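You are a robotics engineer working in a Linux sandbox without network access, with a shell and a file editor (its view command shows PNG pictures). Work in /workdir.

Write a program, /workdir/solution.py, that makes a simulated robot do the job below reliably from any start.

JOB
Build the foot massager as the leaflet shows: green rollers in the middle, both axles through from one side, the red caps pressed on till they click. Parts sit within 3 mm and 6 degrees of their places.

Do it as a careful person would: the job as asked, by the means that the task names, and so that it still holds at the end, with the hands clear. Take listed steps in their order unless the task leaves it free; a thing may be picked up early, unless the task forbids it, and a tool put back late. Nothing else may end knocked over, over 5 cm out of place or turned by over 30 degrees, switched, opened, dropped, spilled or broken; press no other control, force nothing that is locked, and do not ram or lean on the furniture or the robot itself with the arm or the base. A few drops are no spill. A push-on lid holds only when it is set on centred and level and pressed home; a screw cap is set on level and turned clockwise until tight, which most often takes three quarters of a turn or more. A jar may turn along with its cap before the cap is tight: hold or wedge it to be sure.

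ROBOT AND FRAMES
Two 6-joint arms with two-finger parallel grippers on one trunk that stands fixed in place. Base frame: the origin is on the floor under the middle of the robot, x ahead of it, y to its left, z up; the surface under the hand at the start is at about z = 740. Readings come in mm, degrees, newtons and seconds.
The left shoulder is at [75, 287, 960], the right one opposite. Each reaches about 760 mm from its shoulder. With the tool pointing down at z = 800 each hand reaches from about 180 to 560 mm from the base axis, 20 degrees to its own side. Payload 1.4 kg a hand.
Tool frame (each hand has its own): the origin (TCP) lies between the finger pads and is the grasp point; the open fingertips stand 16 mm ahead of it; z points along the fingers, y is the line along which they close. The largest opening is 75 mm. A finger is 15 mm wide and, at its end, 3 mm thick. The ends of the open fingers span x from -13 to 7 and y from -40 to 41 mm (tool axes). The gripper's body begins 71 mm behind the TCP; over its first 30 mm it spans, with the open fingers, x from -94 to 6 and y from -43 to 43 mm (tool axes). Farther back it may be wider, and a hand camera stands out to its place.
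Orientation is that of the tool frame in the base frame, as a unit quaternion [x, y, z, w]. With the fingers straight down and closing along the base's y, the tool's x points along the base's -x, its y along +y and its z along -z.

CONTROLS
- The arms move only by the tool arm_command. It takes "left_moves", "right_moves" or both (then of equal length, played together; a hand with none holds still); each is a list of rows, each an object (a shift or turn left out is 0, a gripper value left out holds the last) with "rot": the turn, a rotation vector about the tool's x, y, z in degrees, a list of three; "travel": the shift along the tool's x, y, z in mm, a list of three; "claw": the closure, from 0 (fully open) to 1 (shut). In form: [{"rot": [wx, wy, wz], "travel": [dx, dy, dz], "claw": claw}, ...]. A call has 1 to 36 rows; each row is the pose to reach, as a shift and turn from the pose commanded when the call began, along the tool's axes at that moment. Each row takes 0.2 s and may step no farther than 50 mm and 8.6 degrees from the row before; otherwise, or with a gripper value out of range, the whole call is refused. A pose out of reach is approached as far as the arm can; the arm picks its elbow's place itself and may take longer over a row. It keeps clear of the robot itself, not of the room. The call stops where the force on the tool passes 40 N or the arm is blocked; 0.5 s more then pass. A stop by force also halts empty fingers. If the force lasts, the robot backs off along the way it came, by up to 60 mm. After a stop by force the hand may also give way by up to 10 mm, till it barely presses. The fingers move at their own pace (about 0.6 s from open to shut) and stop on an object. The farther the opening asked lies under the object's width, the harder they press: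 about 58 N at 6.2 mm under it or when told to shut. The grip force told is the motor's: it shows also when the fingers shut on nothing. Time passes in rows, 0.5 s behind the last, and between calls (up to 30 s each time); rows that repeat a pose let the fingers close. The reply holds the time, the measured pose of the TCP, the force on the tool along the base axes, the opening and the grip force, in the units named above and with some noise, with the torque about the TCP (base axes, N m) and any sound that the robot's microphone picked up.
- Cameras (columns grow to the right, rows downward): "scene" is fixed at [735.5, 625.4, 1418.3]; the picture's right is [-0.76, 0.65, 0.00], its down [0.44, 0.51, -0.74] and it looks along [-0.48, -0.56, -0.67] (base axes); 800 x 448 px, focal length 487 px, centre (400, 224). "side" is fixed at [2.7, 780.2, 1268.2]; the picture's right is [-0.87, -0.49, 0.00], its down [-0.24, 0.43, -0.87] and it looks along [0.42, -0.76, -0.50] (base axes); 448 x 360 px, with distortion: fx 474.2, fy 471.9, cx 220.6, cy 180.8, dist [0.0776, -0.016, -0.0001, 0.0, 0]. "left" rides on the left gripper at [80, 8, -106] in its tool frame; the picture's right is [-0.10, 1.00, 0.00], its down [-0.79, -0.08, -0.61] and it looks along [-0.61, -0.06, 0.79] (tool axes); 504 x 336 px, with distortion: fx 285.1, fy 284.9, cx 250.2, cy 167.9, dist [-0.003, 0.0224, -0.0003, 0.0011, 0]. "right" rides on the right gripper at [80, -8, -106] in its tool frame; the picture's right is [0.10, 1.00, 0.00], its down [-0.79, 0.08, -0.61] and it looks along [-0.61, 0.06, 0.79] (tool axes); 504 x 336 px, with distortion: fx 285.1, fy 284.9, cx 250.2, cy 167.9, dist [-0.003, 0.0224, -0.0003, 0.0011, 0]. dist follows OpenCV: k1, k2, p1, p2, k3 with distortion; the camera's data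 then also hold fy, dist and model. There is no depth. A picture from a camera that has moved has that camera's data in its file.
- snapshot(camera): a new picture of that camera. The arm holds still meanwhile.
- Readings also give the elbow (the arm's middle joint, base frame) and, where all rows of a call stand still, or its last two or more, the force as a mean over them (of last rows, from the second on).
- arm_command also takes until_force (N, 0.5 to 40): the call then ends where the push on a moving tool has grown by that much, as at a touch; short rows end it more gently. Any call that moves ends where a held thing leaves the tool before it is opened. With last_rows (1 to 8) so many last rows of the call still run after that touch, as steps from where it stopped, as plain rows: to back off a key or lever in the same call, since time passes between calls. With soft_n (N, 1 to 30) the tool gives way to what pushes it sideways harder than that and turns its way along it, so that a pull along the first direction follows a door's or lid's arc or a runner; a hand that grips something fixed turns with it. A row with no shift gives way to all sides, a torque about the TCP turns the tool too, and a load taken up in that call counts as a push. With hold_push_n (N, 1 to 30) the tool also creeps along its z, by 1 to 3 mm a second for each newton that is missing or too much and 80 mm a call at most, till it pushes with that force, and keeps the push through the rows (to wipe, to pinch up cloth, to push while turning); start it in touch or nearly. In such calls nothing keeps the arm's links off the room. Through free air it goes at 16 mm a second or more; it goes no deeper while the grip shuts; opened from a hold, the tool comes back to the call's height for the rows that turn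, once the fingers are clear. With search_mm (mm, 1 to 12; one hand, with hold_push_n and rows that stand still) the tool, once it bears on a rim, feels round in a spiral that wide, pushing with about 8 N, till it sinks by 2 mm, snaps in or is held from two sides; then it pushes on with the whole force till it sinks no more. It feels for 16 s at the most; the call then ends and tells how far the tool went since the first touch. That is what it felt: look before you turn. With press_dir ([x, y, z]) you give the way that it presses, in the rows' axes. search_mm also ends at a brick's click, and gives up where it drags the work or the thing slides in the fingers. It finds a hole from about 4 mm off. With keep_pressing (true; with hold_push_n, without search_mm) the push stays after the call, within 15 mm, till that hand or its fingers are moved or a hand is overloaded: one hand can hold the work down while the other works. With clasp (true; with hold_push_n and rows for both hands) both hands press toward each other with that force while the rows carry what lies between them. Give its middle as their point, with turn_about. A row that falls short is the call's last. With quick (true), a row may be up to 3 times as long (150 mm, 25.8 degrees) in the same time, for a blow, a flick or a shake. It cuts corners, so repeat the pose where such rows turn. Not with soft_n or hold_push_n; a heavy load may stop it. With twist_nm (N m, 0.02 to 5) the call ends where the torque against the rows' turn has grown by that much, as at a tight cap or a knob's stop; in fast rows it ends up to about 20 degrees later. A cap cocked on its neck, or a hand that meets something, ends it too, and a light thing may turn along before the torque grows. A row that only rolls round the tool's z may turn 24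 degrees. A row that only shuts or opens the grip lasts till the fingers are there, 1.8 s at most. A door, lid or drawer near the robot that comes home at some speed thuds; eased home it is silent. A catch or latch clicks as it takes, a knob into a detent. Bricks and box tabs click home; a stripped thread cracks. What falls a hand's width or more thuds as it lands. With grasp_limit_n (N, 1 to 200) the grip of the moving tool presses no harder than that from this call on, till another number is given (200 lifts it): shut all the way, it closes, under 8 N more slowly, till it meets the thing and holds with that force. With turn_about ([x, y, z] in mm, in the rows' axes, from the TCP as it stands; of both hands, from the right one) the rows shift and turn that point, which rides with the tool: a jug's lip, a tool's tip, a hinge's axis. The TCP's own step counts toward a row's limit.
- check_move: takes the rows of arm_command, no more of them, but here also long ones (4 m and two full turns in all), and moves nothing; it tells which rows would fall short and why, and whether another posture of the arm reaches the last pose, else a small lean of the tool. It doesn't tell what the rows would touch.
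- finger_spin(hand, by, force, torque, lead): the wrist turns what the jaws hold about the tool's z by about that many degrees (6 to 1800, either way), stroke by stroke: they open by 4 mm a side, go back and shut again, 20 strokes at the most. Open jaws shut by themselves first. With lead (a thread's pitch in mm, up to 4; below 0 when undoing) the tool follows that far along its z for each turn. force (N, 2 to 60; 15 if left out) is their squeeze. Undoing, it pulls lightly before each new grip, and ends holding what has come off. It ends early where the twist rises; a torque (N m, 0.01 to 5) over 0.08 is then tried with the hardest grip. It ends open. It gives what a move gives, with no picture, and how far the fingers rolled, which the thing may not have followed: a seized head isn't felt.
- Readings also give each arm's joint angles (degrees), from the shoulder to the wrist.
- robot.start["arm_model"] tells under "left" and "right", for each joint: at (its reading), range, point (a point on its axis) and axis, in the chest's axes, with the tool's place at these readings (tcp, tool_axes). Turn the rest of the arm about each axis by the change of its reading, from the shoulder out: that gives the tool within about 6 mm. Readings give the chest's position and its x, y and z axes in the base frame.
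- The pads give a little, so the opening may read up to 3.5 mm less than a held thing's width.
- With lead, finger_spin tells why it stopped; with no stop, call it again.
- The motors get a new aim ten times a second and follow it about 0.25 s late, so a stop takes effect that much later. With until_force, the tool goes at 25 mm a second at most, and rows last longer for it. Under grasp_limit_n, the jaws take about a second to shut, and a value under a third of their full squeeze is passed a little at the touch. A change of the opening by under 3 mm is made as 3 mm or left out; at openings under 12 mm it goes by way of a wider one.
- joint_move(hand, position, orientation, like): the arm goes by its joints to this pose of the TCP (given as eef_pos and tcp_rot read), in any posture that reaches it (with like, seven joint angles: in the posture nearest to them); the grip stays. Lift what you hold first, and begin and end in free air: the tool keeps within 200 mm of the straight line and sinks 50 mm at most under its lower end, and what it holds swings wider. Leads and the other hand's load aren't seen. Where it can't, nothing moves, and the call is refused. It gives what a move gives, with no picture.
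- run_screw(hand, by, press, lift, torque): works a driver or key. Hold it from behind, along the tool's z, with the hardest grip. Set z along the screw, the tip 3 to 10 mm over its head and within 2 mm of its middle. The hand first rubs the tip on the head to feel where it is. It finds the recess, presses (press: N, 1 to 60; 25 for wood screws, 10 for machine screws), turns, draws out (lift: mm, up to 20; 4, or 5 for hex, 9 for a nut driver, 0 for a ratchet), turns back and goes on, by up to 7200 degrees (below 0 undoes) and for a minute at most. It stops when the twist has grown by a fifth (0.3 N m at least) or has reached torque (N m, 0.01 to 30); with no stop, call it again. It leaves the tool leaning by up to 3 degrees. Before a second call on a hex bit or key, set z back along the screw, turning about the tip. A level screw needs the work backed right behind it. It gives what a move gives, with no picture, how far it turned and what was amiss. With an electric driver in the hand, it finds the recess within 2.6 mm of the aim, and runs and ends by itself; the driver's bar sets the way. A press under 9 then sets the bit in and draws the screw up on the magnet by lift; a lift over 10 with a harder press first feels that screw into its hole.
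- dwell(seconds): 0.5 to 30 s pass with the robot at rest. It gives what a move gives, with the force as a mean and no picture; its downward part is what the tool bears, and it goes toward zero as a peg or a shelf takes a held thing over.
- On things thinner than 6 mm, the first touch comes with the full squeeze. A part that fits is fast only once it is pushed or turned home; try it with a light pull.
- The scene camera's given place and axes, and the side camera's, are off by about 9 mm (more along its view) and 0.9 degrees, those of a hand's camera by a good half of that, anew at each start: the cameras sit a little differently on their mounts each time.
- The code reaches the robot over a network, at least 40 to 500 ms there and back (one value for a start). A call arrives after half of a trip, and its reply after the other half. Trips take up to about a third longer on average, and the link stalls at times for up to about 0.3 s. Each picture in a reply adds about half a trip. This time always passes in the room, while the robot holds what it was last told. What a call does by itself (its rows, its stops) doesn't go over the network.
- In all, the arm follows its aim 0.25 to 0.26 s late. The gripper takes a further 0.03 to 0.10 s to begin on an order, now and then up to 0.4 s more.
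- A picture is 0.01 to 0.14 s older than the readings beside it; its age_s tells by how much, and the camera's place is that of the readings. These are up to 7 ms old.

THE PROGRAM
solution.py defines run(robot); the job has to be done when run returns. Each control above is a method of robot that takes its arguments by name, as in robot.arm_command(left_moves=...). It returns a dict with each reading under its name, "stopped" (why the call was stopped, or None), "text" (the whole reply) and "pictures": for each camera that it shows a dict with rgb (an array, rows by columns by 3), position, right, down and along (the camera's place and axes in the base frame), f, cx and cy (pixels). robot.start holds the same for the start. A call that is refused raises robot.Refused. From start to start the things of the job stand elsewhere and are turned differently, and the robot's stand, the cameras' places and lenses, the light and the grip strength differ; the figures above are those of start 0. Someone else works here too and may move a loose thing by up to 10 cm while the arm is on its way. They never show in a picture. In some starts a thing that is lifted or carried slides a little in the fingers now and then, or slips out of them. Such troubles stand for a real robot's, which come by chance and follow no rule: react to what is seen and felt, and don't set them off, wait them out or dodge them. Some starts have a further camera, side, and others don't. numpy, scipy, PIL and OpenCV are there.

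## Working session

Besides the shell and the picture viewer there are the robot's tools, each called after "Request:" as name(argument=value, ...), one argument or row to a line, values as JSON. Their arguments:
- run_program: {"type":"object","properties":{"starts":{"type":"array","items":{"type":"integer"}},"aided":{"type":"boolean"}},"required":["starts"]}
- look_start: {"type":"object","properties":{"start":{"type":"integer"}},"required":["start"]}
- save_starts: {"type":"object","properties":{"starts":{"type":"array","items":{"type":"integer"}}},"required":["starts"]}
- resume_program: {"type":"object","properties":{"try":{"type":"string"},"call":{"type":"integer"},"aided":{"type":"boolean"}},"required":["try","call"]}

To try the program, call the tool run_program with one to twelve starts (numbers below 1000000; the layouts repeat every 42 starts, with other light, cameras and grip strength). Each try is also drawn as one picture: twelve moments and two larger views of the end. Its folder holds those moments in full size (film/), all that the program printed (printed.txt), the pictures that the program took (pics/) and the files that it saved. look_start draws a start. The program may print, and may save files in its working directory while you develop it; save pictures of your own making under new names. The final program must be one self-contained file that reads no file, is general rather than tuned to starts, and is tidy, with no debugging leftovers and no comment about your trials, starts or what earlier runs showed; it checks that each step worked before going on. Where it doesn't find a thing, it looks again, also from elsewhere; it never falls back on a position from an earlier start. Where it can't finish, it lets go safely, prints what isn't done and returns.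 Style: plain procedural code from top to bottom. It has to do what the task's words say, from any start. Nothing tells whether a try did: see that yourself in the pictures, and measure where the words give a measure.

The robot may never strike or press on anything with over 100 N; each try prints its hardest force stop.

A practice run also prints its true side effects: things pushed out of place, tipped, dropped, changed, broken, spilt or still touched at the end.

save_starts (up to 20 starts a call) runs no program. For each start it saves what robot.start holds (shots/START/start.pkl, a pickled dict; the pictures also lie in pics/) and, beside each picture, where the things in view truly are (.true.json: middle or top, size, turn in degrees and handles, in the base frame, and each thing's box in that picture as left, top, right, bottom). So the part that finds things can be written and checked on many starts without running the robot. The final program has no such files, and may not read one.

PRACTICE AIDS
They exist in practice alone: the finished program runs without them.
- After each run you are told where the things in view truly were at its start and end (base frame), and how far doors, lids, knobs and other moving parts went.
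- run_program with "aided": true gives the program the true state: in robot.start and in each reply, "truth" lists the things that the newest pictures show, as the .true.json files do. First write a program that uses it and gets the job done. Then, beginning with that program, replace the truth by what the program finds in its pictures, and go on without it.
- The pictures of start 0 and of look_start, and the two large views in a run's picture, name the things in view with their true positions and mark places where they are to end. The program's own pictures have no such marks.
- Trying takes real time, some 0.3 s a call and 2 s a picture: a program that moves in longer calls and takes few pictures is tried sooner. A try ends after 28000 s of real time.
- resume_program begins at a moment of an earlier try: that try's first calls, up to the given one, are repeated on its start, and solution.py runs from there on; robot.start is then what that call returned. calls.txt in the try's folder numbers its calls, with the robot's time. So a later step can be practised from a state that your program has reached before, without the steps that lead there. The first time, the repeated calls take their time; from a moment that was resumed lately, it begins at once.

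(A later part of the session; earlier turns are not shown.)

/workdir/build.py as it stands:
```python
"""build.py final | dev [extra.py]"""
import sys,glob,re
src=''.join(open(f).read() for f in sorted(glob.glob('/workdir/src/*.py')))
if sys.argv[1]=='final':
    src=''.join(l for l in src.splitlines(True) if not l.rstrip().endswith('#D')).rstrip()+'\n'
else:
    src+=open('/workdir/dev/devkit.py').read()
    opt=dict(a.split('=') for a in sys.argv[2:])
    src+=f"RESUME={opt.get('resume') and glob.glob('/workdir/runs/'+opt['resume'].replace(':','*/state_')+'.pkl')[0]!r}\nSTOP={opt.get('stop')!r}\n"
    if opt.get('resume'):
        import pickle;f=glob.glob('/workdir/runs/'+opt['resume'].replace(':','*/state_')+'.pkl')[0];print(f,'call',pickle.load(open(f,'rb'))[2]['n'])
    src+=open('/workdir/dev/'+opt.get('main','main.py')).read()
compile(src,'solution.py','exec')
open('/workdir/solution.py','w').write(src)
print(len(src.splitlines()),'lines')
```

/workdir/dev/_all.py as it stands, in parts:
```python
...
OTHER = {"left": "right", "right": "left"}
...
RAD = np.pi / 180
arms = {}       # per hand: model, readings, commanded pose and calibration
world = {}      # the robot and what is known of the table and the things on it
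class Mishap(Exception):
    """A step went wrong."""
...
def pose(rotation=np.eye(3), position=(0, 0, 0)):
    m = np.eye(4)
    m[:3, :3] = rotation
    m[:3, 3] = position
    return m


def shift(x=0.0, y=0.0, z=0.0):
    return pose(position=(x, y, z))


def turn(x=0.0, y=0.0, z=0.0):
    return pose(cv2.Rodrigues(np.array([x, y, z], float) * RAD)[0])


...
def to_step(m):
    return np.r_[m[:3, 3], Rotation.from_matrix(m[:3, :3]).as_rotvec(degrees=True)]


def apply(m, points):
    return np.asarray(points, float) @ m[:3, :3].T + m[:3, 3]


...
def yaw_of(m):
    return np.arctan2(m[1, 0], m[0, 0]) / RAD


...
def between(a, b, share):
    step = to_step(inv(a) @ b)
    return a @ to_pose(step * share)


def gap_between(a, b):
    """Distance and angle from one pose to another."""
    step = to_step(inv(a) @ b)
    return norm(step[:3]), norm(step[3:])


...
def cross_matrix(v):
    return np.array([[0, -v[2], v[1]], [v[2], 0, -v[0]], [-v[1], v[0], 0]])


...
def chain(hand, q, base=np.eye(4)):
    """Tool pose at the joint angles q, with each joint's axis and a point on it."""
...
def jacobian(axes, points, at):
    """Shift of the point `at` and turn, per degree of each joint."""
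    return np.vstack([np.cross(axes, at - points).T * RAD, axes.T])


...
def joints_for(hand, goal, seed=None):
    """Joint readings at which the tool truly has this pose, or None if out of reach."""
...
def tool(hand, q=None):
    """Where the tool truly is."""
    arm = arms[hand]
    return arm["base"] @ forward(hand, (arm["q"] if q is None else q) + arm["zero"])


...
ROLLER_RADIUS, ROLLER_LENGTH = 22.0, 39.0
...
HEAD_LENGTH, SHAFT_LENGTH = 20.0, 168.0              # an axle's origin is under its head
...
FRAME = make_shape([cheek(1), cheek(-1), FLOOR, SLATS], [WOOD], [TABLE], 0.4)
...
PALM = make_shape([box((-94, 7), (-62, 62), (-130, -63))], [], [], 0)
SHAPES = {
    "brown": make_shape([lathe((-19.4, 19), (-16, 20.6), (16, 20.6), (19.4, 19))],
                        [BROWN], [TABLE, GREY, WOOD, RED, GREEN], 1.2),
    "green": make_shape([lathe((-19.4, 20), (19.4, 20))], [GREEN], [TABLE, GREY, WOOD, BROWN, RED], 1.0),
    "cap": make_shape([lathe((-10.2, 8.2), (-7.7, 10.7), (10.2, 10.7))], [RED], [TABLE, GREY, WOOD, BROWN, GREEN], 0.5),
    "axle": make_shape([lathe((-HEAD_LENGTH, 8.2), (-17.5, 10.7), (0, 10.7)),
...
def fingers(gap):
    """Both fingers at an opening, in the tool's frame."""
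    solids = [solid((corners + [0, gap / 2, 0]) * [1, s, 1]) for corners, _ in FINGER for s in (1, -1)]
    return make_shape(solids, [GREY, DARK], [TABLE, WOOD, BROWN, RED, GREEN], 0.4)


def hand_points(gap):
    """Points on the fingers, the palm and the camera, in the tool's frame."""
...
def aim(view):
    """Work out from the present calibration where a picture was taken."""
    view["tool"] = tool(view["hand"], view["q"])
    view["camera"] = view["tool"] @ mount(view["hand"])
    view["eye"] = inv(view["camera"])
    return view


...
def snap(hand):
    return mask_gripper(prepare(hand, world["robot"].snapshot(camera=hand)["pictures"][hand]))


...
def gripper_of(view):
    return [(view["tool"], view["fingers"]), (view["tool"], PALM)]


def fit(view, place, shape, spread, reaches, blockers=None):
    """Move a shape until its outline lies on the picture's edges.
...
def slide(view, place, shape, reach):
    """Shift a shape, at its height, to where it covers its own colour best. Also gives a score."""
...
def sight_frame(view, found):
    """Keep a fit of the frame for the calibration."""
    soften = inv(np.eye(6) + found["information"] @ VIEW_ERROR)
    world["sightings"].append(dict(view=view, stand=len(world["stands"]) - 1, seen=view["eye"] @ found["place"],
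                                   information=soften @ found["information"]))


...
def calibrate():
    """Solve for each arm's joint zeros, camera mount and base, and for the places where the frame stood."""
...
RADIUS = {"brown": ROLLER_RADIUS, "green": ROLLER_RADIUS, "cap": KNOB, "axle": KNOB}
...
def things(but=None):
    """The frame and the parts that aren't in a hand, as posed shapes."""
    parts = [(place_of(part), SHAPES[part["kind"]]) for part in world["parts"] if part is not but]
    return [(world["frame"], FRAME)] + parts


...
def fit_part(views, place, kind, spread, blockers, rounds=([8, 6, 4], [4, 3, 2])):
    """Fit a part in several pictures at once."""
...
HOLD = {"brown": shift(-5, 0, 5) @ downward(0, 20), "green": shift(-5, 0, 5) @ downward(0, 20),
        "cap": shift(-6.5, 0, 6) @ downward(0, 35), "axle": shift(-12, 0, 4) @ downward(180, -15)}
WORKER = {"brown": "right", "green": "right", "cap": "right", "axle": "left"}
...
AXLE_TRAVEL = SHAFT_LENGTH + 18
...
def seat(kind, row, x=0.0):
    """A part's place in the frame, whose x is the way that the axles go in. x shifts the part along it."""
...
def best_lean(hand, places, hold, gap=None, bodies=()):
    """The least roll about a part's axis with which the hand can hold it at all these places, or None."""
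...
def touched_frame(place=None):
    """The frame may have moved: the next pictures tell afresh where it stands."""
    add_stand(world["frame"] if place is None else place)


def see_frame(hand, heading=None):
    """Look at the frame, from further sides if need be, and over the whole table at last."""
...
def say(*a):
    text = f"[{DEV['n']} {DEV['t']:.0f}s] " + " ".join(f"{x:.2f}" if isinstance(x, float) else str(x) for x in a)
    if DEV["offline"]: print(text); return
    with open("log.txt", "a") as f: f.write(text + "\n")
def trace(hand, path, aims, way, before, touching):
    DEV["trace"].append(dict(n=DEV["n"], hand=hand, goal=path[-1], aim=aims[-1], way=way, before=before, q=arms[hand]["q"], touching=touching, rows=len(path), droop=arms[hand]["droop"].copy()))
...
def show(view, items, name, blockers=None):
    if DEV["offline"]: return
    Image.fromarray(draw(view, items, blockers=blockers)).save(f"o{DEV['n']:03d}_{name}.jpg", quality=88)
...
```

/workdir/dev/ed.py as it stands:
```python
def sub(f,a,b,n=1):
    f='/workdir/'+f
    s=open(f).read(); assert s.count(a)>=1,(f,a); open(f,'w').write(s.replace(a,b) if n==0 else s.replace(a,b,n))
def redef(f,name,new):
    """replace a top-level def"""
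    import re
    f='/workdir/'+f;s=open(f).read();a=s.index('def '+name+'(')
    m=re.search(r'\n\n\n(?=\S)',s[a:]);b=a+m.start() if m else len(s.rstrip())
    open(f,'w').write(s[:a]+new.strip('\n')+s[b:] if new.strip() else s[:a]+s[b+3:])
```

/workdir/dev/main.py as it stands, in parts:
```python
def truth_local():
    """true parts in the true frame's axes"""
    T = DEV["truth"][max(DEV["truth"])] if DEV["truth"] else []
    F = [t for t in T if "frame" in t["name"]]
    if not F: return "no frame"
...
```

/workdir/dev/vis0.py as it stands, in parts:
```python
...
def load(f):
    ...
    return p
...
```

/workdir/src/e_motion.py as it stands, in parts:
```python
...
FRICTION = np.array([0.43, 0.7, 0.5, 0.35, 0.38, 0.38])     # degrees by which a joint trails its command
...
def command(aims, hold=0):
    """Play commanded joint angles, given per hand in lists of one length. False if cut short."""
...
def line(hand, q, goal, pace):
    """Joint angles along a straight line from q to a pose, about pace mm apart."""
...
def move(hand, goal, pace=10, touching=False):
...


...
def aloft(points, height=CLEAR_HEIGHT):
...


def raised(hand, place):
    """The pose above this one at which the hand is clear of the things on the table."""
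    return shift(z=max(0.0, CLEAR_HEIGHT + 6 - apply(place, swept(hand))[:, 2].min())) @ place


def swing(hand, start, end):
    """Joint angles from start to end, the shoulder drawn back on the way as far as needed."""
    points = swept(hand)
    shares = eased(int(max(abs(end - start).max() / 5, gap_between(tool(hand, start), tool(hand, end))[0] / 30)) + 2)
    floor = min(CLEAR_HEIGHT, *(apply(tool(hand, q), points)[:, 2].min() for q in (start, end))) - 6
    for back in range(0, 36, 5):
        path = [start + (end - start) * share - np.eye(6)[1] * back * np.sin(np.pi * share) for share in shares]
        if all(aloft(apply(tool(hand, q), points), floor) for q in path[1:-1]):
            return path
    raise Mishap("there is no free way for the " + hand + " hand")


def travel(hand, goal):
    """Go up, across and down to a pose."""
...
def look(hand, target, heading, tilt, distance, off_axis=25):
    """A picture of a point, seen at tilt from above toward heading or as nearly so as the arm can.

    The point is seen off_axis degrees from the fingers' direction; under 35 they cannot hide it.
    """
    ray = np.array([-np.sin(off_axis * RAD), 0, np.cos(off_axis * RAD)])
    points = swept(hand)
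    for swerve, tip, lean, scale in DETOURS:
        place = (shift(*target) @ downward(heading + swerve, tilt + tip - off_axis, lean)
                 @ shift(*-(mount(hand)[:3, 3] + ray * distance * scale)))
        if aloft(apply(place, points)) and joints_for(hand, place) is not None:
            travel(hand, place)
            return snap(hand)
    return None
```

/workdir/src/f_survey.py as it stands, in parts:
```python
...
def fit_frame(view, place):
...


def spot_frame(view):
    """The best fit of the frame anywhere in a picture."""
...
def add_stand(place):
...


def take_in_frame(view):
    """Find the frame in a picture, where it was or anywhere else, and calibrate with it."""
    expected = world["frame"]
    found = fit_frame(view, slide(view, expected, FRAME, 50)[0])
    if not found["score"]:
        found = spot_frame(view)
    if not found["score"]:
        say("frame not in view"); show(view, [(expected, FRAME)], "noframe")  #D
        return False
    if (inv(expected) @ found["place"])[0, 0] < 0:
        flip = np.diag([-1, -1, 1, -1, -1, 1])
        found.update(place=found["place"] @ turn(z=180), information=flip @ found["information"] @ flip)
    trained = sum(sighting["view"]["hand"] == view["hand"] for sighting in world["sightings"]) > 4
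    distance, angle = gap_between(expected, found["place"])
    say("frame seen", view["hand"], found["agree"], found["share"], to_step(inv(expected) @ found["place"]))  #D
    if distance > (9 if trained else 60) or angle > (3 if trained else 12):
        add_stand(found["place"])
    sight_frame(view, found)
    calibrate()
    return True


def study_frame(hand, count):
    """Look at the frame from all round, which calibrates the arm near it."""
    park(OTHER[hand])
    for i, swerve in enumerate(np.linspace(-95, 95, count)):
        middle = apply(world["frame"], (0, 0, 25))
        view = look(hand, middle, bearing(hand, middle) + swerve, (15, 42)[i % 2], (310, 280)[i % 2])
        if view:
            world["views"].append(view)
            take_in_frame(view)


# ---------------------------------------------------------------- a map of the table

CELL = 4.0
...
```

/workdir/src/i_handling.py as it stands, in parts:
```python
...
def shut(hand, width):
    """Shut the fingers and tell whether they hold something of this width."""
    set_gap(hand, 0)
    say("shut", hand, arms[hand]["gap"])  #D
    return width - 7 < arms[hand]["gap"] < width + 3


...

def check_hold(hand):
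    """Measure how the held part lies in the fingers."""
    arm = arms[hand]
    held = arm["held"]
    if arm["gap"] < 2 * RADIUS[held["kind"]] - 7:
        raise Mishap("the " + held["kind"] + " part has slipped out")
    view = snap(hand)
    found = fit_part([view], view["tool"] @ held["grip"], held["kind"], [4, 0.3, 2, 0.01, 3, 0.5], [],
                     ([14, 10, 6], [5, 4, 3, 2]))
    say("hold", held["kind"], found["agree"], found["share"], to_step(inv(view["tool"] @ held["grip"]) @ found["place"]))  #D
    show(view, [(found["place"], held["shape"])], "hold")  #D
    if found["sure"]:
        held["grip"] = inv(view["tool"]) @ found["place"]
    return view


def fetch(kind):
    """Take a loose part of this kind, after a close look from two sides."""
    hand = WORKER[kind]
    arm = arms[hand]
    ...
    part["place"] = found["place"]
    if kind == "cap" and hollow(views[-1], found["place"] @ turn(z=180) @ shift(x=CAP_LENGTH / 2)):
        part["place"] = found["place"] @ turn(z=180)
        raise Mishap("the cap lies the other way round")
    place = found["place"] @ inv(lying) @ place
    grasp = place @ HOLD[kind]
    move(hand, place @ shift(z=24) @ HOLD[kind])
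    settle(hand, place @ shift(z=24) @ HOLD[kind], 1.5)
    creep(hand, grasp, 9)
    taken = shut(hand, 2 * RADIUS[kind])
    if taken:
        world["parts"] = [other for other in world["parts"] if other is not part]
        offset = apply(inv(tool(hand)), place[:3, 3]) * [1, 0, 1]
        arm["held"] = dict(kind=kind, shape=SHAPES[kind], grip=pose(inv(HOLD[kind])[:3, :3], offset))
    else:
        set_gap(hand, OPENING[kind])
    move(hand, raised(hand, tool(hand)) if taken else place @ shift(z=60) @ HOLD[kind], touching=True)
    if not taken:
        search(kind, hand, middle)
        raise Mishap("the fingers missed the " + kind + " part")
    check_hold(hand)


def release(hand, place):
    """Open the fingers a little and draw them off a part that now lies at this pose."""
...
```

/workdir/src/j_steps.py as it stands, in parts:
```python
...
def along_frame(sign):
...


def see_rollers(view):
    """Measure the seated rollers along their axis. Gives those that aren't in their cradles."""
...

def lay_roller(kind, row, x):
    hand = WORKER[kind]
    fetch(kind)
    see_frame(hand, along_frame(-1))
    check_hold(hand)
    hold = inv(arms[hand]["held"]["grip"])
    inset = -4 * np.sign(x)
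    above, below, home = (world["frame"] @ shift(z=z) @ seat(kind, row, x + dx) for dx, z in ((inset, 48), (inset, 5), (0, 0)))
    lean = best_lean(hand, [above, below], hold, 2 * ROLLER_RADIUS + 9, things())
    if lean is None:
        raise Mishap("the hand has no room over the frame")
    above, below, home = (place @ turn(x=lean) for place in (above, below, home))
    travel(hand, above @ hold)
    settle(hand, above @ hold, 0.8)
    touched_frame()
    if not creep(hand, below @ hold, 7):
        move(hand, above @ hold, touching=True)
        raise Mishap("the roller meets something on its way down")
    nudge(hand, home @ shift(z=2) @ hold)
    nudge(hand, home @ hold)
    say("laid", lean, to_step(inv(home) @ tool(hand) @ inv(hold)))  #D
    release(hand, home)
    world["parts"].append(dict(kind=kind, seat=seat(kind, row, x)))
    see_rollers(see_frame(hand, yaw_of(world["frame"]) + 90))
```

View /workdir/v/a.png

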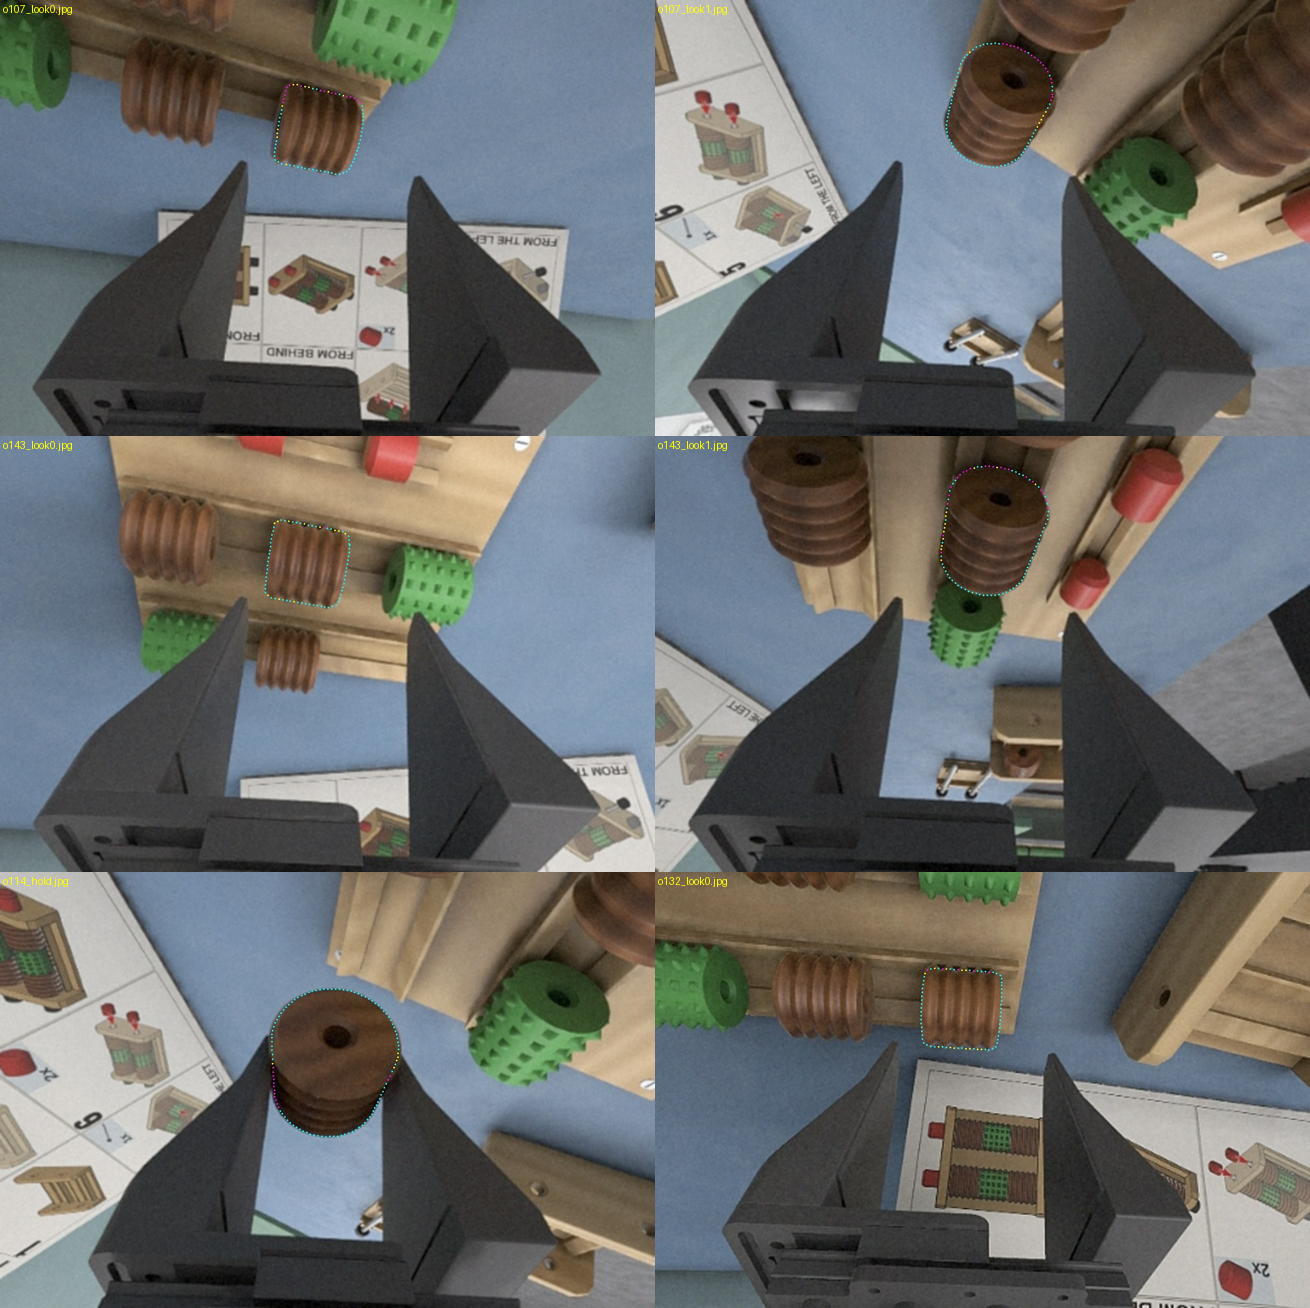

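```bash
cd /workdir && for n in 111 112 113 114 116 125; do grep -A14 -e "--- $n\$" runs/012_start20/texts.txt | grep -e '^t:' -e right_finger -e right_eef -e right_force| tr '\n' ' '; echo; done; grep -A25 -e "--- 112\$" runs/012_start20/texts.txt | tail -12; python3 - <<'EOF'
import json,glob
for t in json.load(open(glob.glob('/workdir/shots/0/pics/*scene.true.json')[0])): print(t) if isinstance(t,dict) else print(t)
EOF
```

```text
t: 234.9 right_eef_pos: [621.1, -121.1, 795.2] right_force: [-4.6, -0.8, 1.2] right_finger_gap: 62.0 
t: 240.7 right_eef_pos: [620.0, -121.6, 793.7] right_force: [-5.1, -0.4, 0.7] 
t: 243.4 right_eef_pos: [617.8, -123.4, 861.5] right_force: [0.6, 1.1, -2.1] right_finger_gap: 43.0 
t: 246.6 right_eef_pos: [417.6, 14.0, 899.7] right_force: [0.0, 0.3, -1.7] 
t: 250.1 right_eef_pos: [434.8, 127.1, 847.1] 
t: 258.0 right_eef_pos: [438.5, 126.3, 846.6] right_force: [1.5, 1.0, -0.6] right_finger_gap: 43.0 
right_mean force: [-4.21, -0.59, 0.52]
right_wrist_torque: [0.27, -0.26, -0.33]
right_finger_gap: 46.5
right_finger_force: 53.9
right_joint angles: [16.7, 54.4, 0.0, 74.8, 17.5, 72.5, -74.3]
right_elbow: [285.0, -231.8, 1114.1]
right joints allow a turn about the tool's z of: [200.0, -40.0]
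chest position: [-0.1, -0.1, 960.2]
chest axes: [[1.0, 0.0, 0.0001], [0.0, 1.0, 0.0], [-0.0001, 0.0, 1.0]]
--- 113
t: 243.4
left_eef_pos: [263.2, 336.2, 918.9]
time_s
things
```

```bash
cd /workdir && python3 - <<'EOF'
import sys;sys.path.insert(0,'dev')
from ed import *
f='src/e_motion.py'
redef(f,'miss','''
def focus(points=((0, 0, 0),), loose=(0, 0, 0)):
    """Weights that turn a step of the tool into errors in mm: of these points, but little along `loose`."""
    slack = (np.eye(3) - 0.75 * np.outer(loose, loose)) / np.sqrt(len(points))
    rows = [slack @ np.hstack([np.eye(3), -cross_matrix(point) * RAD]) for point in points]
    return np.vstack(rows + [0.4 * np.eye(6)[3:]])


def miss(hand, goal, weights=focus()):
    return norm(weights @ to_step(inv(tool(hand)) @ goal))
''')
redef(f,'nudged','''
def nudged(hand, goal, weights=focus()):
    """The command for a pose close by.

    A joint that goes on keeps the lead that it has needed so far. The elbow moves in jerks, so the
    other joints make small corrections without it.
    """
    arm = arms[hand]
    step = line(hand, arm["q"], goal, 50)[-1] - arm["q"]
    if abs(step[2]) < 0.5:
        now, axes, points = chain(hand, arm["q"] + arm["zero"])
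        effect = weights @ np.kron(np.eye(2), now[:3, :3].T) @ jacobian(axes, points, now[:3, 3])
        step = np.insert(np.linalg.lstsq(np.delete(effect, 2, 1), effect @ step, rcond=None)[0], 2, 0)
    way = np.sign(step) * (abs(step) > 0.04)
    lead = arm["aim"] - arm["droop"] - arm["q"]
    lead = np.where(way == 0, np.clip(lead, -0.3 * FRICTION, 0.3 * FRICTION),
                    way * np.clip(way * lead, 0.7 * FRICTION, 1.3 * FRICTION + 0.1))
    return arm["q"] + step + arm["droop"] + lead
''')
redef(f,'nudge','''
def nudge(hand, goal, weights=focus()):
    before = arms[hand]["q"]  #D
    done = command({hand: [nudged(hand, goal, weights)]}, hold=1)
    trace(hand, [joints_for(hand, goal, before)], [arms[hand]["aim"]], np.zeros(6), before, None)  #D
    return done
''')
redef(f,'settle','''
def settle(hand, goal, tolerance=1.0, weights=focus(), tries=8):
    """Correct what friction has left of a move, and tell whether the hand has come near enough."""
    errors = [miss(hand, goal, weights)]  #D
    for _ in range(tries):
        if miss(hand, goal, weights) < tolerance or not nudge(hand, goal, weights):
            break
        errors += [miss(hand, goal, weights)]  #D
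    say("   settle", hand, np.array(errors))  #D
    return miss(hand, goal, weights) < tolerance
''')
redef(f,'creep','''
def creep(hand, goal, step=8, lag=4, weights=focus()):
    """Go straight to a pose in short, corrected steps. False if something holds the hand up by lag mm."""
    start = tool(hand)
    count = int(gap_between(start, goal)[0] / step) + 1
    for i in range(count):
        place = between(start, goal, (i + 1) / count)
        if not nudge(hand, place, weights) or not settle(hand, place, lag, weights, 2):
            say("creep held up", i, count, tool(hand)[:3, 3] - place[:3, 3])  #D
            return False
    return True
''')
EOF
cat shots/0/pics/*scene.true.json | head -c 1500; ls start0 start0/pics
```

```text
{"time_s": 0.0, "things": [{"name": "massager frame", "centre": [426.0, 309.0, 767.0], "size": [152.0, 140.0, 54.0], "yaw": 79.0, "tilt": 0, "foot_top_z": [740.0, 794.0], "box": [369, 287, 498, 414]}, {"name": "ribbed roller", "centre": [426.0, -170.0, 772.0], "size": [44.0, 44.0, 39.0], "yaw": 65.0, "tilt": 90, "foot_top_z": [750.0, 794.0], "box": [265, 182, 292, 208]}, {"name": "studded roller", "centre": [426.0, -310.0, 772.0], "size": [44.0, 44.0, 39.0], "yaw": -96.0, "tilt": 90, "foot_top_z": [750.0, 794.0], "box": [237, 154, 260, 177]}, {"name": "ribbed roller", "centre": [351.0, -240.0, 772.0], "size": [44.0, 44.0, 39.0], "yaw": -145.0, "tilt": 90, "foot_top_z": [750.0, 794.0], "box": [281, 155, 305, 179]}, {"name": "ribbed roller", "centre": [351.0, -310.0, 772.0], "size": [44.0, 44.0, 39.0], "yaw": -158.0, "tilt": 90, "foot_top_z": [750.0, 794.0], "box": [266, 142, 289, 165]}, {"name": "studded roller", "centre": [351.0, -170.0, 772.0], "size": [44.0, 44.0, 39.0], "yaw": -12.0, "tilt": 90, "foot_top_z": [750.0, 794.0], "box": [297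, 169, 321, 193]}, {"name": "ribbed roller", "centre": [426.0, -240.0, 772.0], "size": [44.0, 44.0, 39.0], "yaw": -96.0, "tilt": 90, "foot_top_z": [750.0, 794.0], "box": [250, 167, 275, 192]}, {"name": "steel axle", "centre": [254.0, 271.0, 760.0], "size": [22.0, 22.0, 188.0], "yaw": 0.0, "tilt": 90, "foot_top_z": [747.0, 773.0], "box": [451, 250, 535, 316]}, {"name": "steel axle", "centre": [308.0, 271.0, 760.0], "size": [22.0, 22.0, 188.0]start0:
pics

start0/pics:
000_left.json
000_left.png
000_right.json
000_right.png
000_scene.json
000_scene.png
000_side.json
000_side.png
```

View /workdir/start0/pics/000_scene.png

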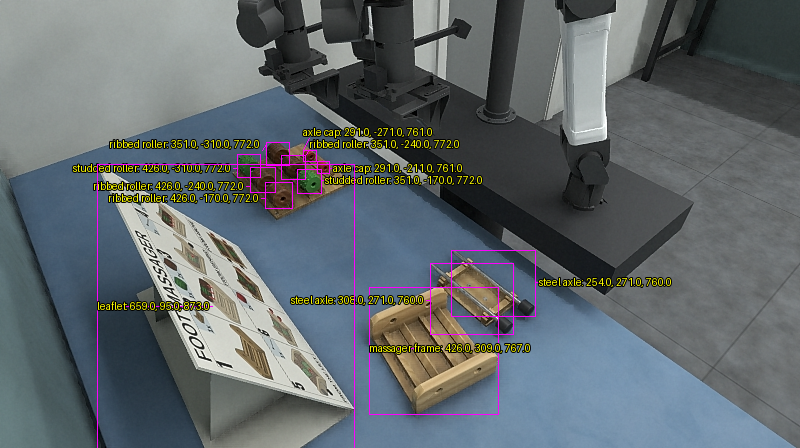

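```bash
cd /workdir && python3 - <<'EOF'
import sys;sys.path.insert(0,'dev')
from ed import *
f='src/e_motion.py'
sub(f,'''def raised(hand, place):''','''def apart(hand, q):
    """Whether the arms keep clear of each other with this one at the joint angles q."""
    clouds = []
    for each, angles in ((hand, q), (OTHER[hand], arms[OTHER[hand]]["q"])):
        now, _, joints = chain(each, angles + arms[each]["zero"], arms[each]["base"])
        bones = np.linspace(joints[2:5], [joints[3], joints[4], apply(now, (0, 0, -100))], 6).reshape(-1, 3)
        points = apply(now, hand_points(75))
        clouds.append(np.vstack([np.insert(bones, 3, 35, axis=1), np.insert(points, 3, 0, axis=1)]))
    first, second = clouds[0][:, None], clouds[1]
    return (norm(first[..., :3] - second[:, :3], axis=2) - first[..., 3] - second[:, 3]).min() > 40


def raised(hand, place):''')
sub(f,'''if all(aloft(apply(tool(hand, q), points), floor) for q in path[1:-1]):''','''if all(aloft(apply(tool(hand, q), points), floor) and apart(hand, q) for q in path[1:-1]):''')
sub(f,'''        if aloft(apply(place, points)) and joints_for(hand, place) is not None:
            travel(hand, place)''','''        q = joints_for(hand, place) if aloft(apply(place, points)) else None
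        if q is not None and apart(hand, q):
            travel(hand, place)''')

f='src/f_survey.py'
redef(f,'take_in_frame','''
def take_in_frame(view):
    """Find the frame in a picture, where it was or anywhere else, and calibrate with it.

    The picture's camera is then put where it saw the frame from, for measuring what lies near that.
    """
    expected = world["frame"]
    found = fit_frame(view, expected)
    if found["score"] < 100:
        found = max(found, fit_frame(view, slide(view, expected, FRAME, 50)[0]), key=lambda each: each["score"])
    if not found["score"]:
        found = spot_frame(view)
    if not found["score"]:
        say("frame not in view"); show(view, [(expected, FRAME)], "noframe")  #D
        return False
    if (inv(expected) @ found["place"])[0, 0] < 0:
        flip = np.diag([-1, -1, 1, -1, -1, 1])
        found.update(place=found["place"] @ turn(z=180), information=flip @ found["information"] @ flip)
    trained = sum(sighting["view"]["hand"] == view["hand"] for sighting in world["sightings"]) > 4
    distance, angle = gap_between(expected, found["place"])
    say("frame seen", view["hand"], found["agree"], found["share"], to_step(inv(expected) @ found["place"]))  #D
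    if distance > (9 if trained else 60) or angle > (3 if trained else 12):
        add_stand(found["place"])
    sight_frame(view, found)
    calibrate()
    anchor(view, fit(aim(view), world["frame"], FRAME, [2, 2, 1.5, 0.4, 0.4, 0.5], [6, 4, 3, 2])["place"])
    return True


def anchor(view, seen):
    """Move a picture's camera so that the frame, seen at this pose, comes to its known place."""
    for key in ("tool", "camera"):
        view[key] = world["frame"] @ inv(seen) @ view[key]
    view["eye"] = inv(view["camera"])
''')

f='src/i_handling.py'
redef(f,'check_hold','''
def check_hold(hand):
    """See that the part is still in the fingers, and note how far it has slid since they shut."""
    arm = arms[hand]
    held = arm["held"]
    if arm["gap"] < 2 * RADIUS[held["kind"]] - 7:
        raise Mishap("the " + held["kind"] + " part has slipped out")
    view = snap(hand)
    found = fit_part([view], view["tool"] @ held["first"], held["kind"], [2.5, 0.3, 4, 0.01, 2, 0.5], [],
                     ([16, 12, 8, 6, 4, 3, 2],))
    say("hold", held["kind"], found["agree"], found["share"], to_step(inv(view["tool"] @ held["first"]) @ found["place"]))  #D
    show(view, [(found["place"], held["shape"])], "hold")  #D
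    if found["sure"]:
        seen = inv(view["tool"]) @ found["place"]
        bias = inv(seen) @ held["first"]
        held.setdefault("bias", bias if held["kind"] != "cap" and norm(bias[:3, 3]) < 6 else np.eye(4))
        held["grip"] = seen @ held["bias"]
    return view
''')
sub(f,'''        arm["held"] = dict(kind=kind, shape=SHAPES[kind], grip=pose(inv(HOLD[kind])[:3, :3], offset))
''','''        grip = pose(inv(HOLD[kind])[:3, :3], offset)
        arm["held"] = dict(kind=kind, shape=SHAPES[kind], grip=grip, first=grip)
        check_hold(hand)
''')
sub(f,'width - 7 < arms[hand]["gap"] < width + 3','width - 7 < arms[hand]["gap"] < width + 5')
sub(f,'''    creep(hand, grasp, 9)
''','''    if creep(hand, grasp, 9):
        settle(hand, grasp, 1.5, tries=3)
''')

f='src/j_steps.py'
redef(f,'lay_roller','''
def lay_roller(kind, row, x):
    """Lower a roller into its cradle; an outer one comes down clear of the cheek and is then pushed up to it."""
    hand = WORKER[kind]
    fetch(kind)
    see_frame(hand, along_frame(-1))
    inset = -4 * np.sign(x)

    def spot(dx, z):
        return world["frame"] @ shift(z=z) @ seat(kind, row, x + dx) @ turn(x=lean) @ inv(arms[hand]["held"]["grip"])

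    lean = 0
    lean = best_lean(hand, [spot(inset, z) @ arms[hand]["held"]["grip"] for z in (48, 5)], inv(arms[hand]["held"]["grip"]),
                     2 * ROLLER_RADIUS + 9, things())
    if lean is None:
        raise Mishap("the hand has no room over the frame")
    travel(hand, spot(inset, 48))
    if not take_in_frame(check_hold(hand)) or miss(hand, spot(inset, 48)) > 12:
        raise Mishap("the frame isn't where it was")
    settle(hand, spot(inset, 48), 1.0, focus(loose=tool(hand)[2, :3]))
    touched_frame()
    if not creep(hand, spot(inset, 4), 7, 3):
        move(hand, spot(inset, 48), touching=True)
        raise Mishap("the roller meets something on its way down")
    view = snap(hand)  #D
    found = fit_frame(view, world["frame"]); say("low", found["agree"], found["share"], to_step(inv(world["frame"]) @ found["place"])); show(view, [(found["place"], FRAME)], "low")  #D
    nudge(hand, spot(0, 0))
    settle(hand, spot(-inset / 2, -1), 1.5, tries=3)
    say("laid", lean, to_step(inv(spot(0, 0)) @ tool(hand)))  #D
    release(hand, spot(0, 0) @ arms[hand]["held"]["grip"])
    world["parts"].append(dict(kind=kind, seat=seat(kind, row, x)))
    see_rollers(see_frame(hand, yaw_of(world["frame"]) + 90))


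# ---------------------------------------------------------------- the axles

def sight_axle(viewpoints):
    """Measure with the right camera how the axle in the left hand lies to the frame."""
    held = arms["left"]["held"]
    middle = apply(tool("left") @ held["grip"], (SHAFT_LENGTH - 20, 0, 0))
    views = [look("right", middle, yaw_of(world["frame"]) + heading, tilt, 270) for heading, tilt in viewpoints]
    views = [view for view in views if view and take_in_frame(view)]
    believed = tool("left") @ held["grip"]
    blockers = things() + [(tool("left"), fingers(arms["left"]["gap"])), (tool("left"), PALM)]
    for droop in (0, 3, -3, 6, 10, 14, 18, 23, 28, 34):
        guess = believed @ shift(x=-12) @ turn(y=droop) @ shift(x=12)
        found = fit_part(views, guess, "axle", [3, 2, 2, 0.01, 3, 1.5], blockers)
        say("axle seen", droop, len(views), found["agree"], found["share"], found["sure"], to_step(inv(believed) @ found["place"]), "tip", apply(inv(believed) @ found["place"], (SHAFT_LENGTH, 0, 0)))  #D
        if views and found["sure"] == len(views) and found["agree"] > 60 * len(views):
            for i, view in enumerate(views): show(view, [(found["place"], SHAPES["axle"])], f"axle{i}", gripper_of(view) + blockers)  #D
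            held["grip"] = inv(tool("left")) @ found["place"]
            return
    for i, view in enumerate(views): show(view, [(believed, SHAPES["axle"])], f"noaxle{i}", gripper_of(view) + blockers)  #D
    raise Mishap("the axle is not to be seen in the hand")


def push_axle(row):
    hand = "left"
    fetch("axle")
    held = arms[hand]["held"]
    see_frame(hand)

    def spot(x, z=0):
        return world["frame"] @ shift(z=z) @ seat("axle", row, x) @ turn(x=lean) @ inv(held["grip"])

    lean = best_lean(hand, [world["frame"] @ seat("axle", row, x) for x in (-AXLE_TRAVEL, 5)], inv(held["grip"]))
    if lean is None:
        raise Mishap("the hand has no room beside the frame")
    travel(hand, spot(-AXLE_TRAVEL, 15))
    sight_axle([(115, 55)])
    weights = focus(apply(held["grip"], [(0, 0, 0), (SHAFT_LENGTH, 0, 0)]), held["grip"][:3, 0])
    move(hand, spot(-AXLE_TRAVEL + 8))
    settle(hand, spot(-AXLE_TRAVEL + 8), 1.0, weights)
    sight_axle([(140, 15), (110, 55)])
    settle(hand, spot(-AXLE_TRAVEL + 10), 1.0, weights)
    for x in (-150, -110, -70, -40, -20, 2):
        done = creep(hand, spot(x), 8, 1.5, weights)
        say("axle in", x, done, to_step(inv(spot(x) @ held["grip"]) @ tool(hand) @ held["grip"]))  #D
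        touched_frame()
        view = snap("right")
        take_in_frame(view)
        show(view, [(world["frame"], FRAME), (tool(hand) @ held["grip"], SHAPES["axle"])], "in")  #D
        say("TRUTH", truth_local())  #D
    release(hand, spot(0) @ held["grip"])
    world["parts"].append(dict(kind="axle", seat=seat("axle", row)))
''')
EOF
python3 build.py dev stop=axle1 resume=012_start0:placed
```

```text
/workdir/runs/012_start0/state_placed.pkl call 85
1615 lines
```

Request:
resume_program(
  try="012_start0",
  call=85,
  aided=true,
)

```text
start 0: the program ran to its end; ended at 325 s after 99 calls; force stops 0; side effects: fr roller11 is still touched; picture: runs/017_start0/film.png
truly, at the start (base frame, mm): massager frame middle [426.0, 309.0, 767.0], turned 79.0 degrees; ribbed roller middle [426.0, -170.0, 772.0], turned 65.0 degrees; studded roller middle [426.0, -310.0, 772.0], turned -96.0 degrees; ribbed roller middle [351.0, -240.0, 772.0], turned -145.0 degrees; ribbed roller middle [351.0, -310.0, 772.0], turned -158.0 degrees; studded roller middle [351.0, -170.0, 772.0], turned -12.0 degrees; ribbed roller middle [426.0, -240.0, 772.0], turned -96.0 degrees; steel axle middle [254.0, 271.0, 760.0], turned 0.0 degrees; steel axle middle [308.0, 271.0, 760.0], turned 0.0 degrees; axle cap middle [291.0, -211.0, 761.0], turned 90.0 degrees; axle cap middle [291.0, -271.0, 761.0], turned 90.0 degrees; leaflet middle [659.0, 95.0, 873.0], turned -93.0 degrees
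truly, at the end (base frame, mm): massager frame middle [334.0, -7.0, 767.0], turned 74.0 degrees; ribbed roller middle [378.0, 24.0, 773.0], turned 164.0 degrees; studded roller middle [426.0, -310.0, 772.0], turned -96.0 degrees; ribbed roller middle [355.0, -55.0, 773.0], turned -17.0 degrees; ribbed roller middle [351.0, -310.0, 772.0], turned -158.0 degrees; studded roller middle [364.0, -19.0, 822.0], turned -20.0 degrees; ribbed roller middle [426.0, -240.0, 772.0], turned -96.0 degrees; steel axle middle [254.0, 271.0, 760.0], turned 0.0 degrees; steel axle middle [308.0, 271.0, 760.0], turned 0.0 degrees; axle cap middle [291.0, -211.0, 761.0], turned 90.0 degrees; axle cap middle [291.0, -271.0, 761.0], turned 90.0 degrees; leaflet middle [659.0, 95.0, 873.0], turned -93.0 degrees
```

```bash
cd /workdir && d=$(ls -d runs/*/ | tail -1); echo $d; cut -c1-200 $d/log.txt | grep -v 'settle [a-z]* \[[0-9.]*\]$'
```

```text
runs/017_start0/
[91 198s] close look brown 141 0.89 2 [-1.2 -7.9 -0.6 -0.  -0.  -0.3]
[95 203s]    settle right [2.7 1.8 2.  0.1]
[99 208s] shut right 42.80
[100 208s] hold brown 48 0.57 [ 0.7  0.   1.2 -0.   0.1 -0. ]
[102 211s] hold brown 85 0.98 [-0.4 -0.   1.9 -0.   0.3  0. ]
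[104 214s] frame seen right 114 1.00 [ 1.4 -0.1 -0.6  0.  -0.5 -0.1]
[106 217s] hold brown 76 0.87 [-0.6 -0.   1.8 -0.   0.7  0. ]
[106 217s] frame seen right 167 1.00 [-1.2 -0.3 -1.1  0.1  0.1 -0. ]
[108 220s]    settle right [2.1 1.8 0.7]
[116 227s] low 160 0.91 [ 0.4  0.1 -1.2  0.  -0.1 -0.2]
[120 232s]    settle right [4.5 2.9 2.9 2.9]
[120 232s] laid 0 [ 0.9  0.8  0.3 -0.2  0.7  0.1]
[124 241s] frame seen right 199 1.00 [ 0.4  0.4  0.7 -0.5 -0.6 -0.1]
[124 241s]    seated brown [-42.8  33. ] 30 0.97 [ 1.3  0.9 -0.1  0.  -0.   0.1]
[124 241s] TRUTH frame [334.0, -7.0, 767.0] 254.0 ribb[-41.9  33.8  33. ]
[124 241s] CHECKPOINT brown1_-42
[129 250s] close look brown 141 0.89 2 [-2.  -6.8 -1.  -0.   0.4  0.3]
[134 257s] shut right 43.00
[135 257s] hold brown 47 0.59 [-0.7  0.   0.4  0.   0.6 -0. ]
[137 260s] hold brown 72 0.95 [-1.3 -0.   0.8  0.   0.6  0. ]
[139 264s] frame seen right 119 1.00 [ 1.4 -0.6 -0.4  0.  -0.5 -0.1]
[141 267s] hold brown 64 0.86 [-1.  -0.   0.6  0.   0.3  0. ]
[141 267s] frame seen right 212 1.00 [-0.9 -0.5 -0.6  0.  -0.1  0. ]
[142 269s]    settle right [1.2 1. ]
[150 276s] low 238 0.98 [ 0.7  0.3 -0.4  0.1 -0.1 -0.2]
[154 280s]    settle right [4.7 3.4 2.8 2.5]
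[154 280s] laid 0 [-0.1  0.4 -0.7 -0.2 -0.4 -0.1]
[158 289s] frame seen right 184 0.98 [ 0.3  0.1  0.1 -0.4 -0.6  0. ]
[158 289s]    seated brown [-43.5  33. ] 30 0.97 [ 0.7  1.1 -0.1  0.  -0.   0. ]
[158 289s]    seated brown [40.9 33. ] 34 0.85 [ 0.6  0.2 -0.   0.  -0.  -0.3]
[158 289s] TRUTH frame [334.0, -7.0, 767.0] 254.0 ribb[-41.9  33.8  33. ] ribb[40.4 33.4 33. ]
[158 289s] CHECKPOINT brown1_42
[163 298s] close look green 161 0.98 2 [ 0.9 -7.  -1.1 -0.   0.   0.7]
[168 305s]    settle right [2.2 0.8]
[169 306s] shut right 43.00
[170 306s] hold green 82 0.80 [ 2.7  0.   1.2 -0.   0.8 -0.1]
[172 309s] hold green 86 0.86 [ 2.6  0.   1.4 -0.   1.2 -0.1]
[174 312s] frame seen right 109 1.00 [ 1.  -0.3 -0.6 -0.  -0.4 -0.1]
[176 316s] hold green 84 0.84 [ 2.6  0.   1.2 -0.   1.6 -0. ]
[176 316s] frame seen right 145 1.00 [-1.1 -0.4 -0.5  0.3  0.1  0.1]
[178 318s]    settle right [1.7 2.5 0.9]
[180 320s]    settle right [4.3 1.2]
[183 323s]    settle right [4.6 4.5 4.3]
[183 323s] creep held up 1 7 [-0.9 -0.   4.2]
[184 324s] Traceback (most recent call last):
  File "solution.py", line 1611, in run
    step(); say("TRUTH", truth_local()); checkpoint(name)
    ~~~~^^
  File "solution.py", line 1595, in <lambda>
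    yield f"{kind}{row}_{x:.0f}", lambda: lay_roller(kind, row, x)
                                          ~~~~~~~~~~^^^^^^^^^^^^^^
  File "solution.py", line 1447, in lay_roller
    raise Mishap("the roller meets something on its way down")
<run_path>.Mishap: the roller meets something on its way down

[184 324s] CHECKPOINT failed
[184 324s] real 220.30
```

```bash
cd /workdir && python3 - <<'EOF'
import sys;sys.path.insert(0,'dev')
from ed import *
f='src/i_handling.py'
redef(f,'check_hold','''
def check_hold(hand):
    held = arms[hand]["held"]
    if arms[hand]["gap"] < 2 * RADIUS[held["kind"]] - 7:
        raise Mishap("the " + held["kind"] + " part has slipped out")


def held_place(hand):
    return tool(hand) @ arms[hand]["held"]["grip"]


def hand_bodies(hand):
    return [(tool(hand), fingers(arms[hand]["gap"])), (tool(hand), PALM)]


def sight_held(hand, target, viewpoints):
    """Measure with the other hand's camera how the held part lies to the frame.

    The viewpoints are headings from the frame's x and tilts.
    """
    check_hold(hand)
    held = arms[hand]["held"]
    views = [look(OTHER[hand], target, yaw_of(world["frame"]) + heading, tilt, 280) for heading, tilt in viewpoints]
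    views = [view for view in views if view and take_in_frame(view)]
    if not views:
        raise Mishap("the frame is out of sight")
    blockers = things() + hand_bodies(hand)
    fits = []
    for droop in (0, 3, -3, 6, -6, 10, -10, 14, 18, 23, 28, 34):
        guess = tool(hand) @ turn(y=droop * np.sign(held["grip"][1, 1])) @ held["grip"]
        fits.append(fit_part(views, guess, held["kind"], [4, 1.5, 3, 0.01, 4, 1.2], blockers, ([12, 8, 5], [4, 3, 2])))
        found = fits[-1]  #D
        say("held seen", droop, len(views), found["agree"], found["share"], found["sure"], to_step(inv(held_place(hand)) @ found["place"]))  #D
        if fits[-1]["sure"] == len(views) and fits[-1]["share"] > 0.8:
            break
    found = max(fits, key=lambda each: each["agree"] * each["share"])
    for i, view in enumerate(views): show(view, [(found["place"], held["shape"])], f"held{i}", gripper_of(view) + blockers)  #D
    if not found["sure"]:
        raise Mishap("the " + held["kind"] + " part is not to be seen in the hand")
    held["grip"] = inv(tool(hand)) @ found["place"]
''')
sub(f,'''        grip = pose(inv(HOLD[kind])[:3, :3], offset)
        arm["held"] = dict(kind=kind, shape=SHAPES[kind], grip=grip, first=grip)
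        check_hold(hand)
''','''        arm["held"] = dict(kind=kind, shape=SHAPES[kind], grip=pose(inv(HOLD[kind])[:3, :3], offset))
''')
f='src/j_steps.py'
redef(f,'sight_axle','')
redef(f,'lay_roller','''
def lay_roller(kind, row, x):
    """Lower a roller into its cradle; an outer one comes down clear of the cheek and is then pushed up to it."""
    hand = WORKER[kind]
    fetch(kind)
    held = arms[hand]["held"]
    inset = -3 * np.sign(x)

    def spot(dx, z):
        return world["frame"] @ shift(z=z) @ seat(kind, row, x + dx) @ turn(x=lean) @ inv(held["grip"])

    lean = best_lean(hand, [world["frame"] @ shift(z=z) @ seat(kind, row, x + inset) for z in (52, 5)],
                     inv(held["grip"]), 2 * ROLLER_RADIUS + 9, things())
    if lean is None:
        raise Mishap("the hand has no room over the frame")
    travel(hand, spot(inset, 52))
    sight_held(hand, apply(world["frame"], (x / 2, 0, 50)), [(85, 50)])
    if miss(hand, spot(inset, 52)) > 15:
        raise Mishap("the frame isn't where it was")
    settle(hand, spot(inset, 50), 1.0, focus(loose=tool(hand)[2, :3]))
    touched_frame()
    if not creep(hand, spot(inset, 4), 7, 3):
        move(hand, spot(inset, 52), touching=True)
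        raise Mishap("the roller meets something on its way down")
    settle(hand, spot(-inset / 3, -0.5), 1.2, tries=3)
    say("laid", lean, to_step(inv(spot(0, 0) @ held["grip"]) @ held_place(hand)))  #D
    release(hand, spot(0, 0) @ held["grip"])
    world["parts"].append(dict(kind=kind, seat=seat(kind, row, x)))
    view = snap(OTHER[hand])
    take_in_frame(view)
    see_rollers(view)
''')
sub(f,'''    sight_axle([(115, 55)])
''','''    sight_held(hand, apply(held_place(hand), (SHAFT_LENGTH - 20, 0, 0)), [(115, 55)])
''')
sub(f,'''    sight_axle([(140, 15), (110, 55)])
''','''    sight_held(hand, apply(held_place(hand), (SHAFT_LENGTH - 20, 0, 0)), [(140, 15), (110, 55)])
''')
EOF
python3 build.py dev stop=axle1 resume=012_start0:placed
```

```text
/workdir/runs/012_start0/state_placed.pkl call 85
1614 lines
```

Request:
resume_program(
  try="012_start0",
  call=85,
  aided=true,
)

```text
start 0: the program ran to its end; ended at 267 s after 49 calls; force stops 0; side effects: fr roller02 is still touched; picture: runs/018_start0/film.png
truly, at the start (base frame, mm): massager frame middle [426.0, 309.0, 767.0], turned 79.0 degrees; ribbed roller middle [426.0, -170.0, 772.0], turned 65.0 degrees; studded roller middle [426.0, -310.0, 772.0], turned -96.0 degrees; ribbed roller middle [351.0, -240.0, 772.0], turned -145.0 degrees; ribbed roller middle [351.0, -310.0, 772.0], turned -158.0 degrees; studded roller middle [351.0, -170.0, 772.0], turned -12.0 degrees; ribbed roller middle [426.0, -240.0, 772.0], turned -96.0 degrees; steel axle middle [254.0, 271.0, 760.0], turned 0.0 degrees; steel axle middle [308.0, 271.0, 760.0], turned 0.0 degrees; axle cap middle [291.0, -211.0, 761.0], turned 90.0 degrees; axle cap middle [291.0, -271.0, 761.0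], turned 90.0 degrees; leaflet middle [659.0, 95.0, 873.0], turned -93.0 degrees
truly, at the end (base frame, mm): massager frame middle [334.0, -7.0, 767.0], turned 74.0 degrees; ribbed roller middle [378.0, 24.0, 773.0], turned -16.0 degrees; studded roller middle [426.0, -310.0, 772.0], turned -96.0 degrees; ribbed roller middle [354.0, -54.0, 824.0], turned -4.0 degrees; ribbed roller middle [351.0, -310.0, 772.0], turned -158.0 degrees; studded roller middle [351.0, -170.0, 772.0], turned -12.0 degrees; ribbed roller middle [426.0, -240.0, 772.0], turned -96.0 degrees; steel axle middle [254.0, 271.0, 760.0], turned 0.0 degrees; steel axle middle [308.0, 271.0, 760.0], turned 0.0 degrees; axle cap middle [291.0, -211.0, 761.0], turned 90.0 degrees; axle cap middle [291.0, -271.0, 761.0], turned 90.0 degrees; leaflet middle [659.0, 95.0, 873.0], turned -93.0 degrees
```

```bash
cd /workdir && cat > lg <<'EOF'
#!/bin/bash
# lg [prefix] : print the log of a run without the trivial lines
if [ -n "$1" ]; then d=$(ls -d /workdir/runs/$1*/ | tail -1); else d=$(ls -d /workdir/runs/*/ | tail -1); fi
echo $d; cut -c1-190 $d/log.txt | grep -v -e 'settle [a-z]* \[[0-9.]*\]$' -e CHECKPOINT -e '~~~' -e '   identify'
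EOF
chmod +x lg; ./lg
```

```text
/workdir/runs/018_start0/
[91 198s] close look brown 139 0.87 2 [-1.3 -7.9 -0.5  0.  -0.1  0.2]
[94 202s]    settle right [2.9 3.6 1.5]
[96 204s]    settle right [5.7 1.3]
[101 210s]    settle right [2.3 1.7 1.6 0.6]
[102 211s] shut right 43.00
[106 222s] frame seen left 134 0.82 [-0.6 -0.1  0.2  0.1 -0.7  0.1]
[106 222s] held seen 0 1 21 0.81 1 [ 0.  -0.4  2.3  0.  -0.2 -0. ]
[108 224s]    settle right [1.2 2.  0.8]
[118 235s]    settle right [6.  1.5 1.3 1.1]
[118 235s] laid 0 [ 0.4 -0.1  0.5 -0.   0.1  0. ]
[121 238s] frame seen left 114 0.79 [-0.5 -0.   0.2  0.1 -0.5  0.1]
[121 238s]    seated brown [-42.1  33. ] 24 1.00 [ 0.6  1.3 -0.2  0.  -0.   0. ]
[121 238s] TRUTH frame [334.0, -7.0, 767.0] 254.0 ribb[-41.9  33.8  33. ]
[127 254s] close look brown 144 0.89 2 [-2.  -7.1 -1.5  0.   0.2 -0.5]
[132 261s] shut right 43.20
[134 267s] Traceback (most recent call last):
  File "solution.py", line 1610, in run
    step(); say("TRUTH", truth_local()); checkpoint(name)
  File "solution.py", line 1594, in <lambda>
    yield f"{kind}{row}_{x:.0f}", lambda: lay_roller(kind, row, x)
  File "solution.py", line 1460, in lay_roller
    sight_held(hand, apply(world["frame"], (x / 2, 0, 50)), [(85, 50)])
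  File "solution.py", line 1344, in sight_held
    views = [look(OTHER[hand], target, yaw_of(world["frame"]) + heading, tilt, 280) for heading, tilt in viewpoints]
  File "solution.py", line 831, in look
    travel(hand, place)
  File "solution.py", line 795, in travel
    path += swing(hand, path[-1], end)
  File "solution.py", line 782, in swing
    raise Mishap("there is no free way for the " + hand + " hand")
<run_path>.Mishap: there is no free way for the left hand

[134 267s] real 67.19
```

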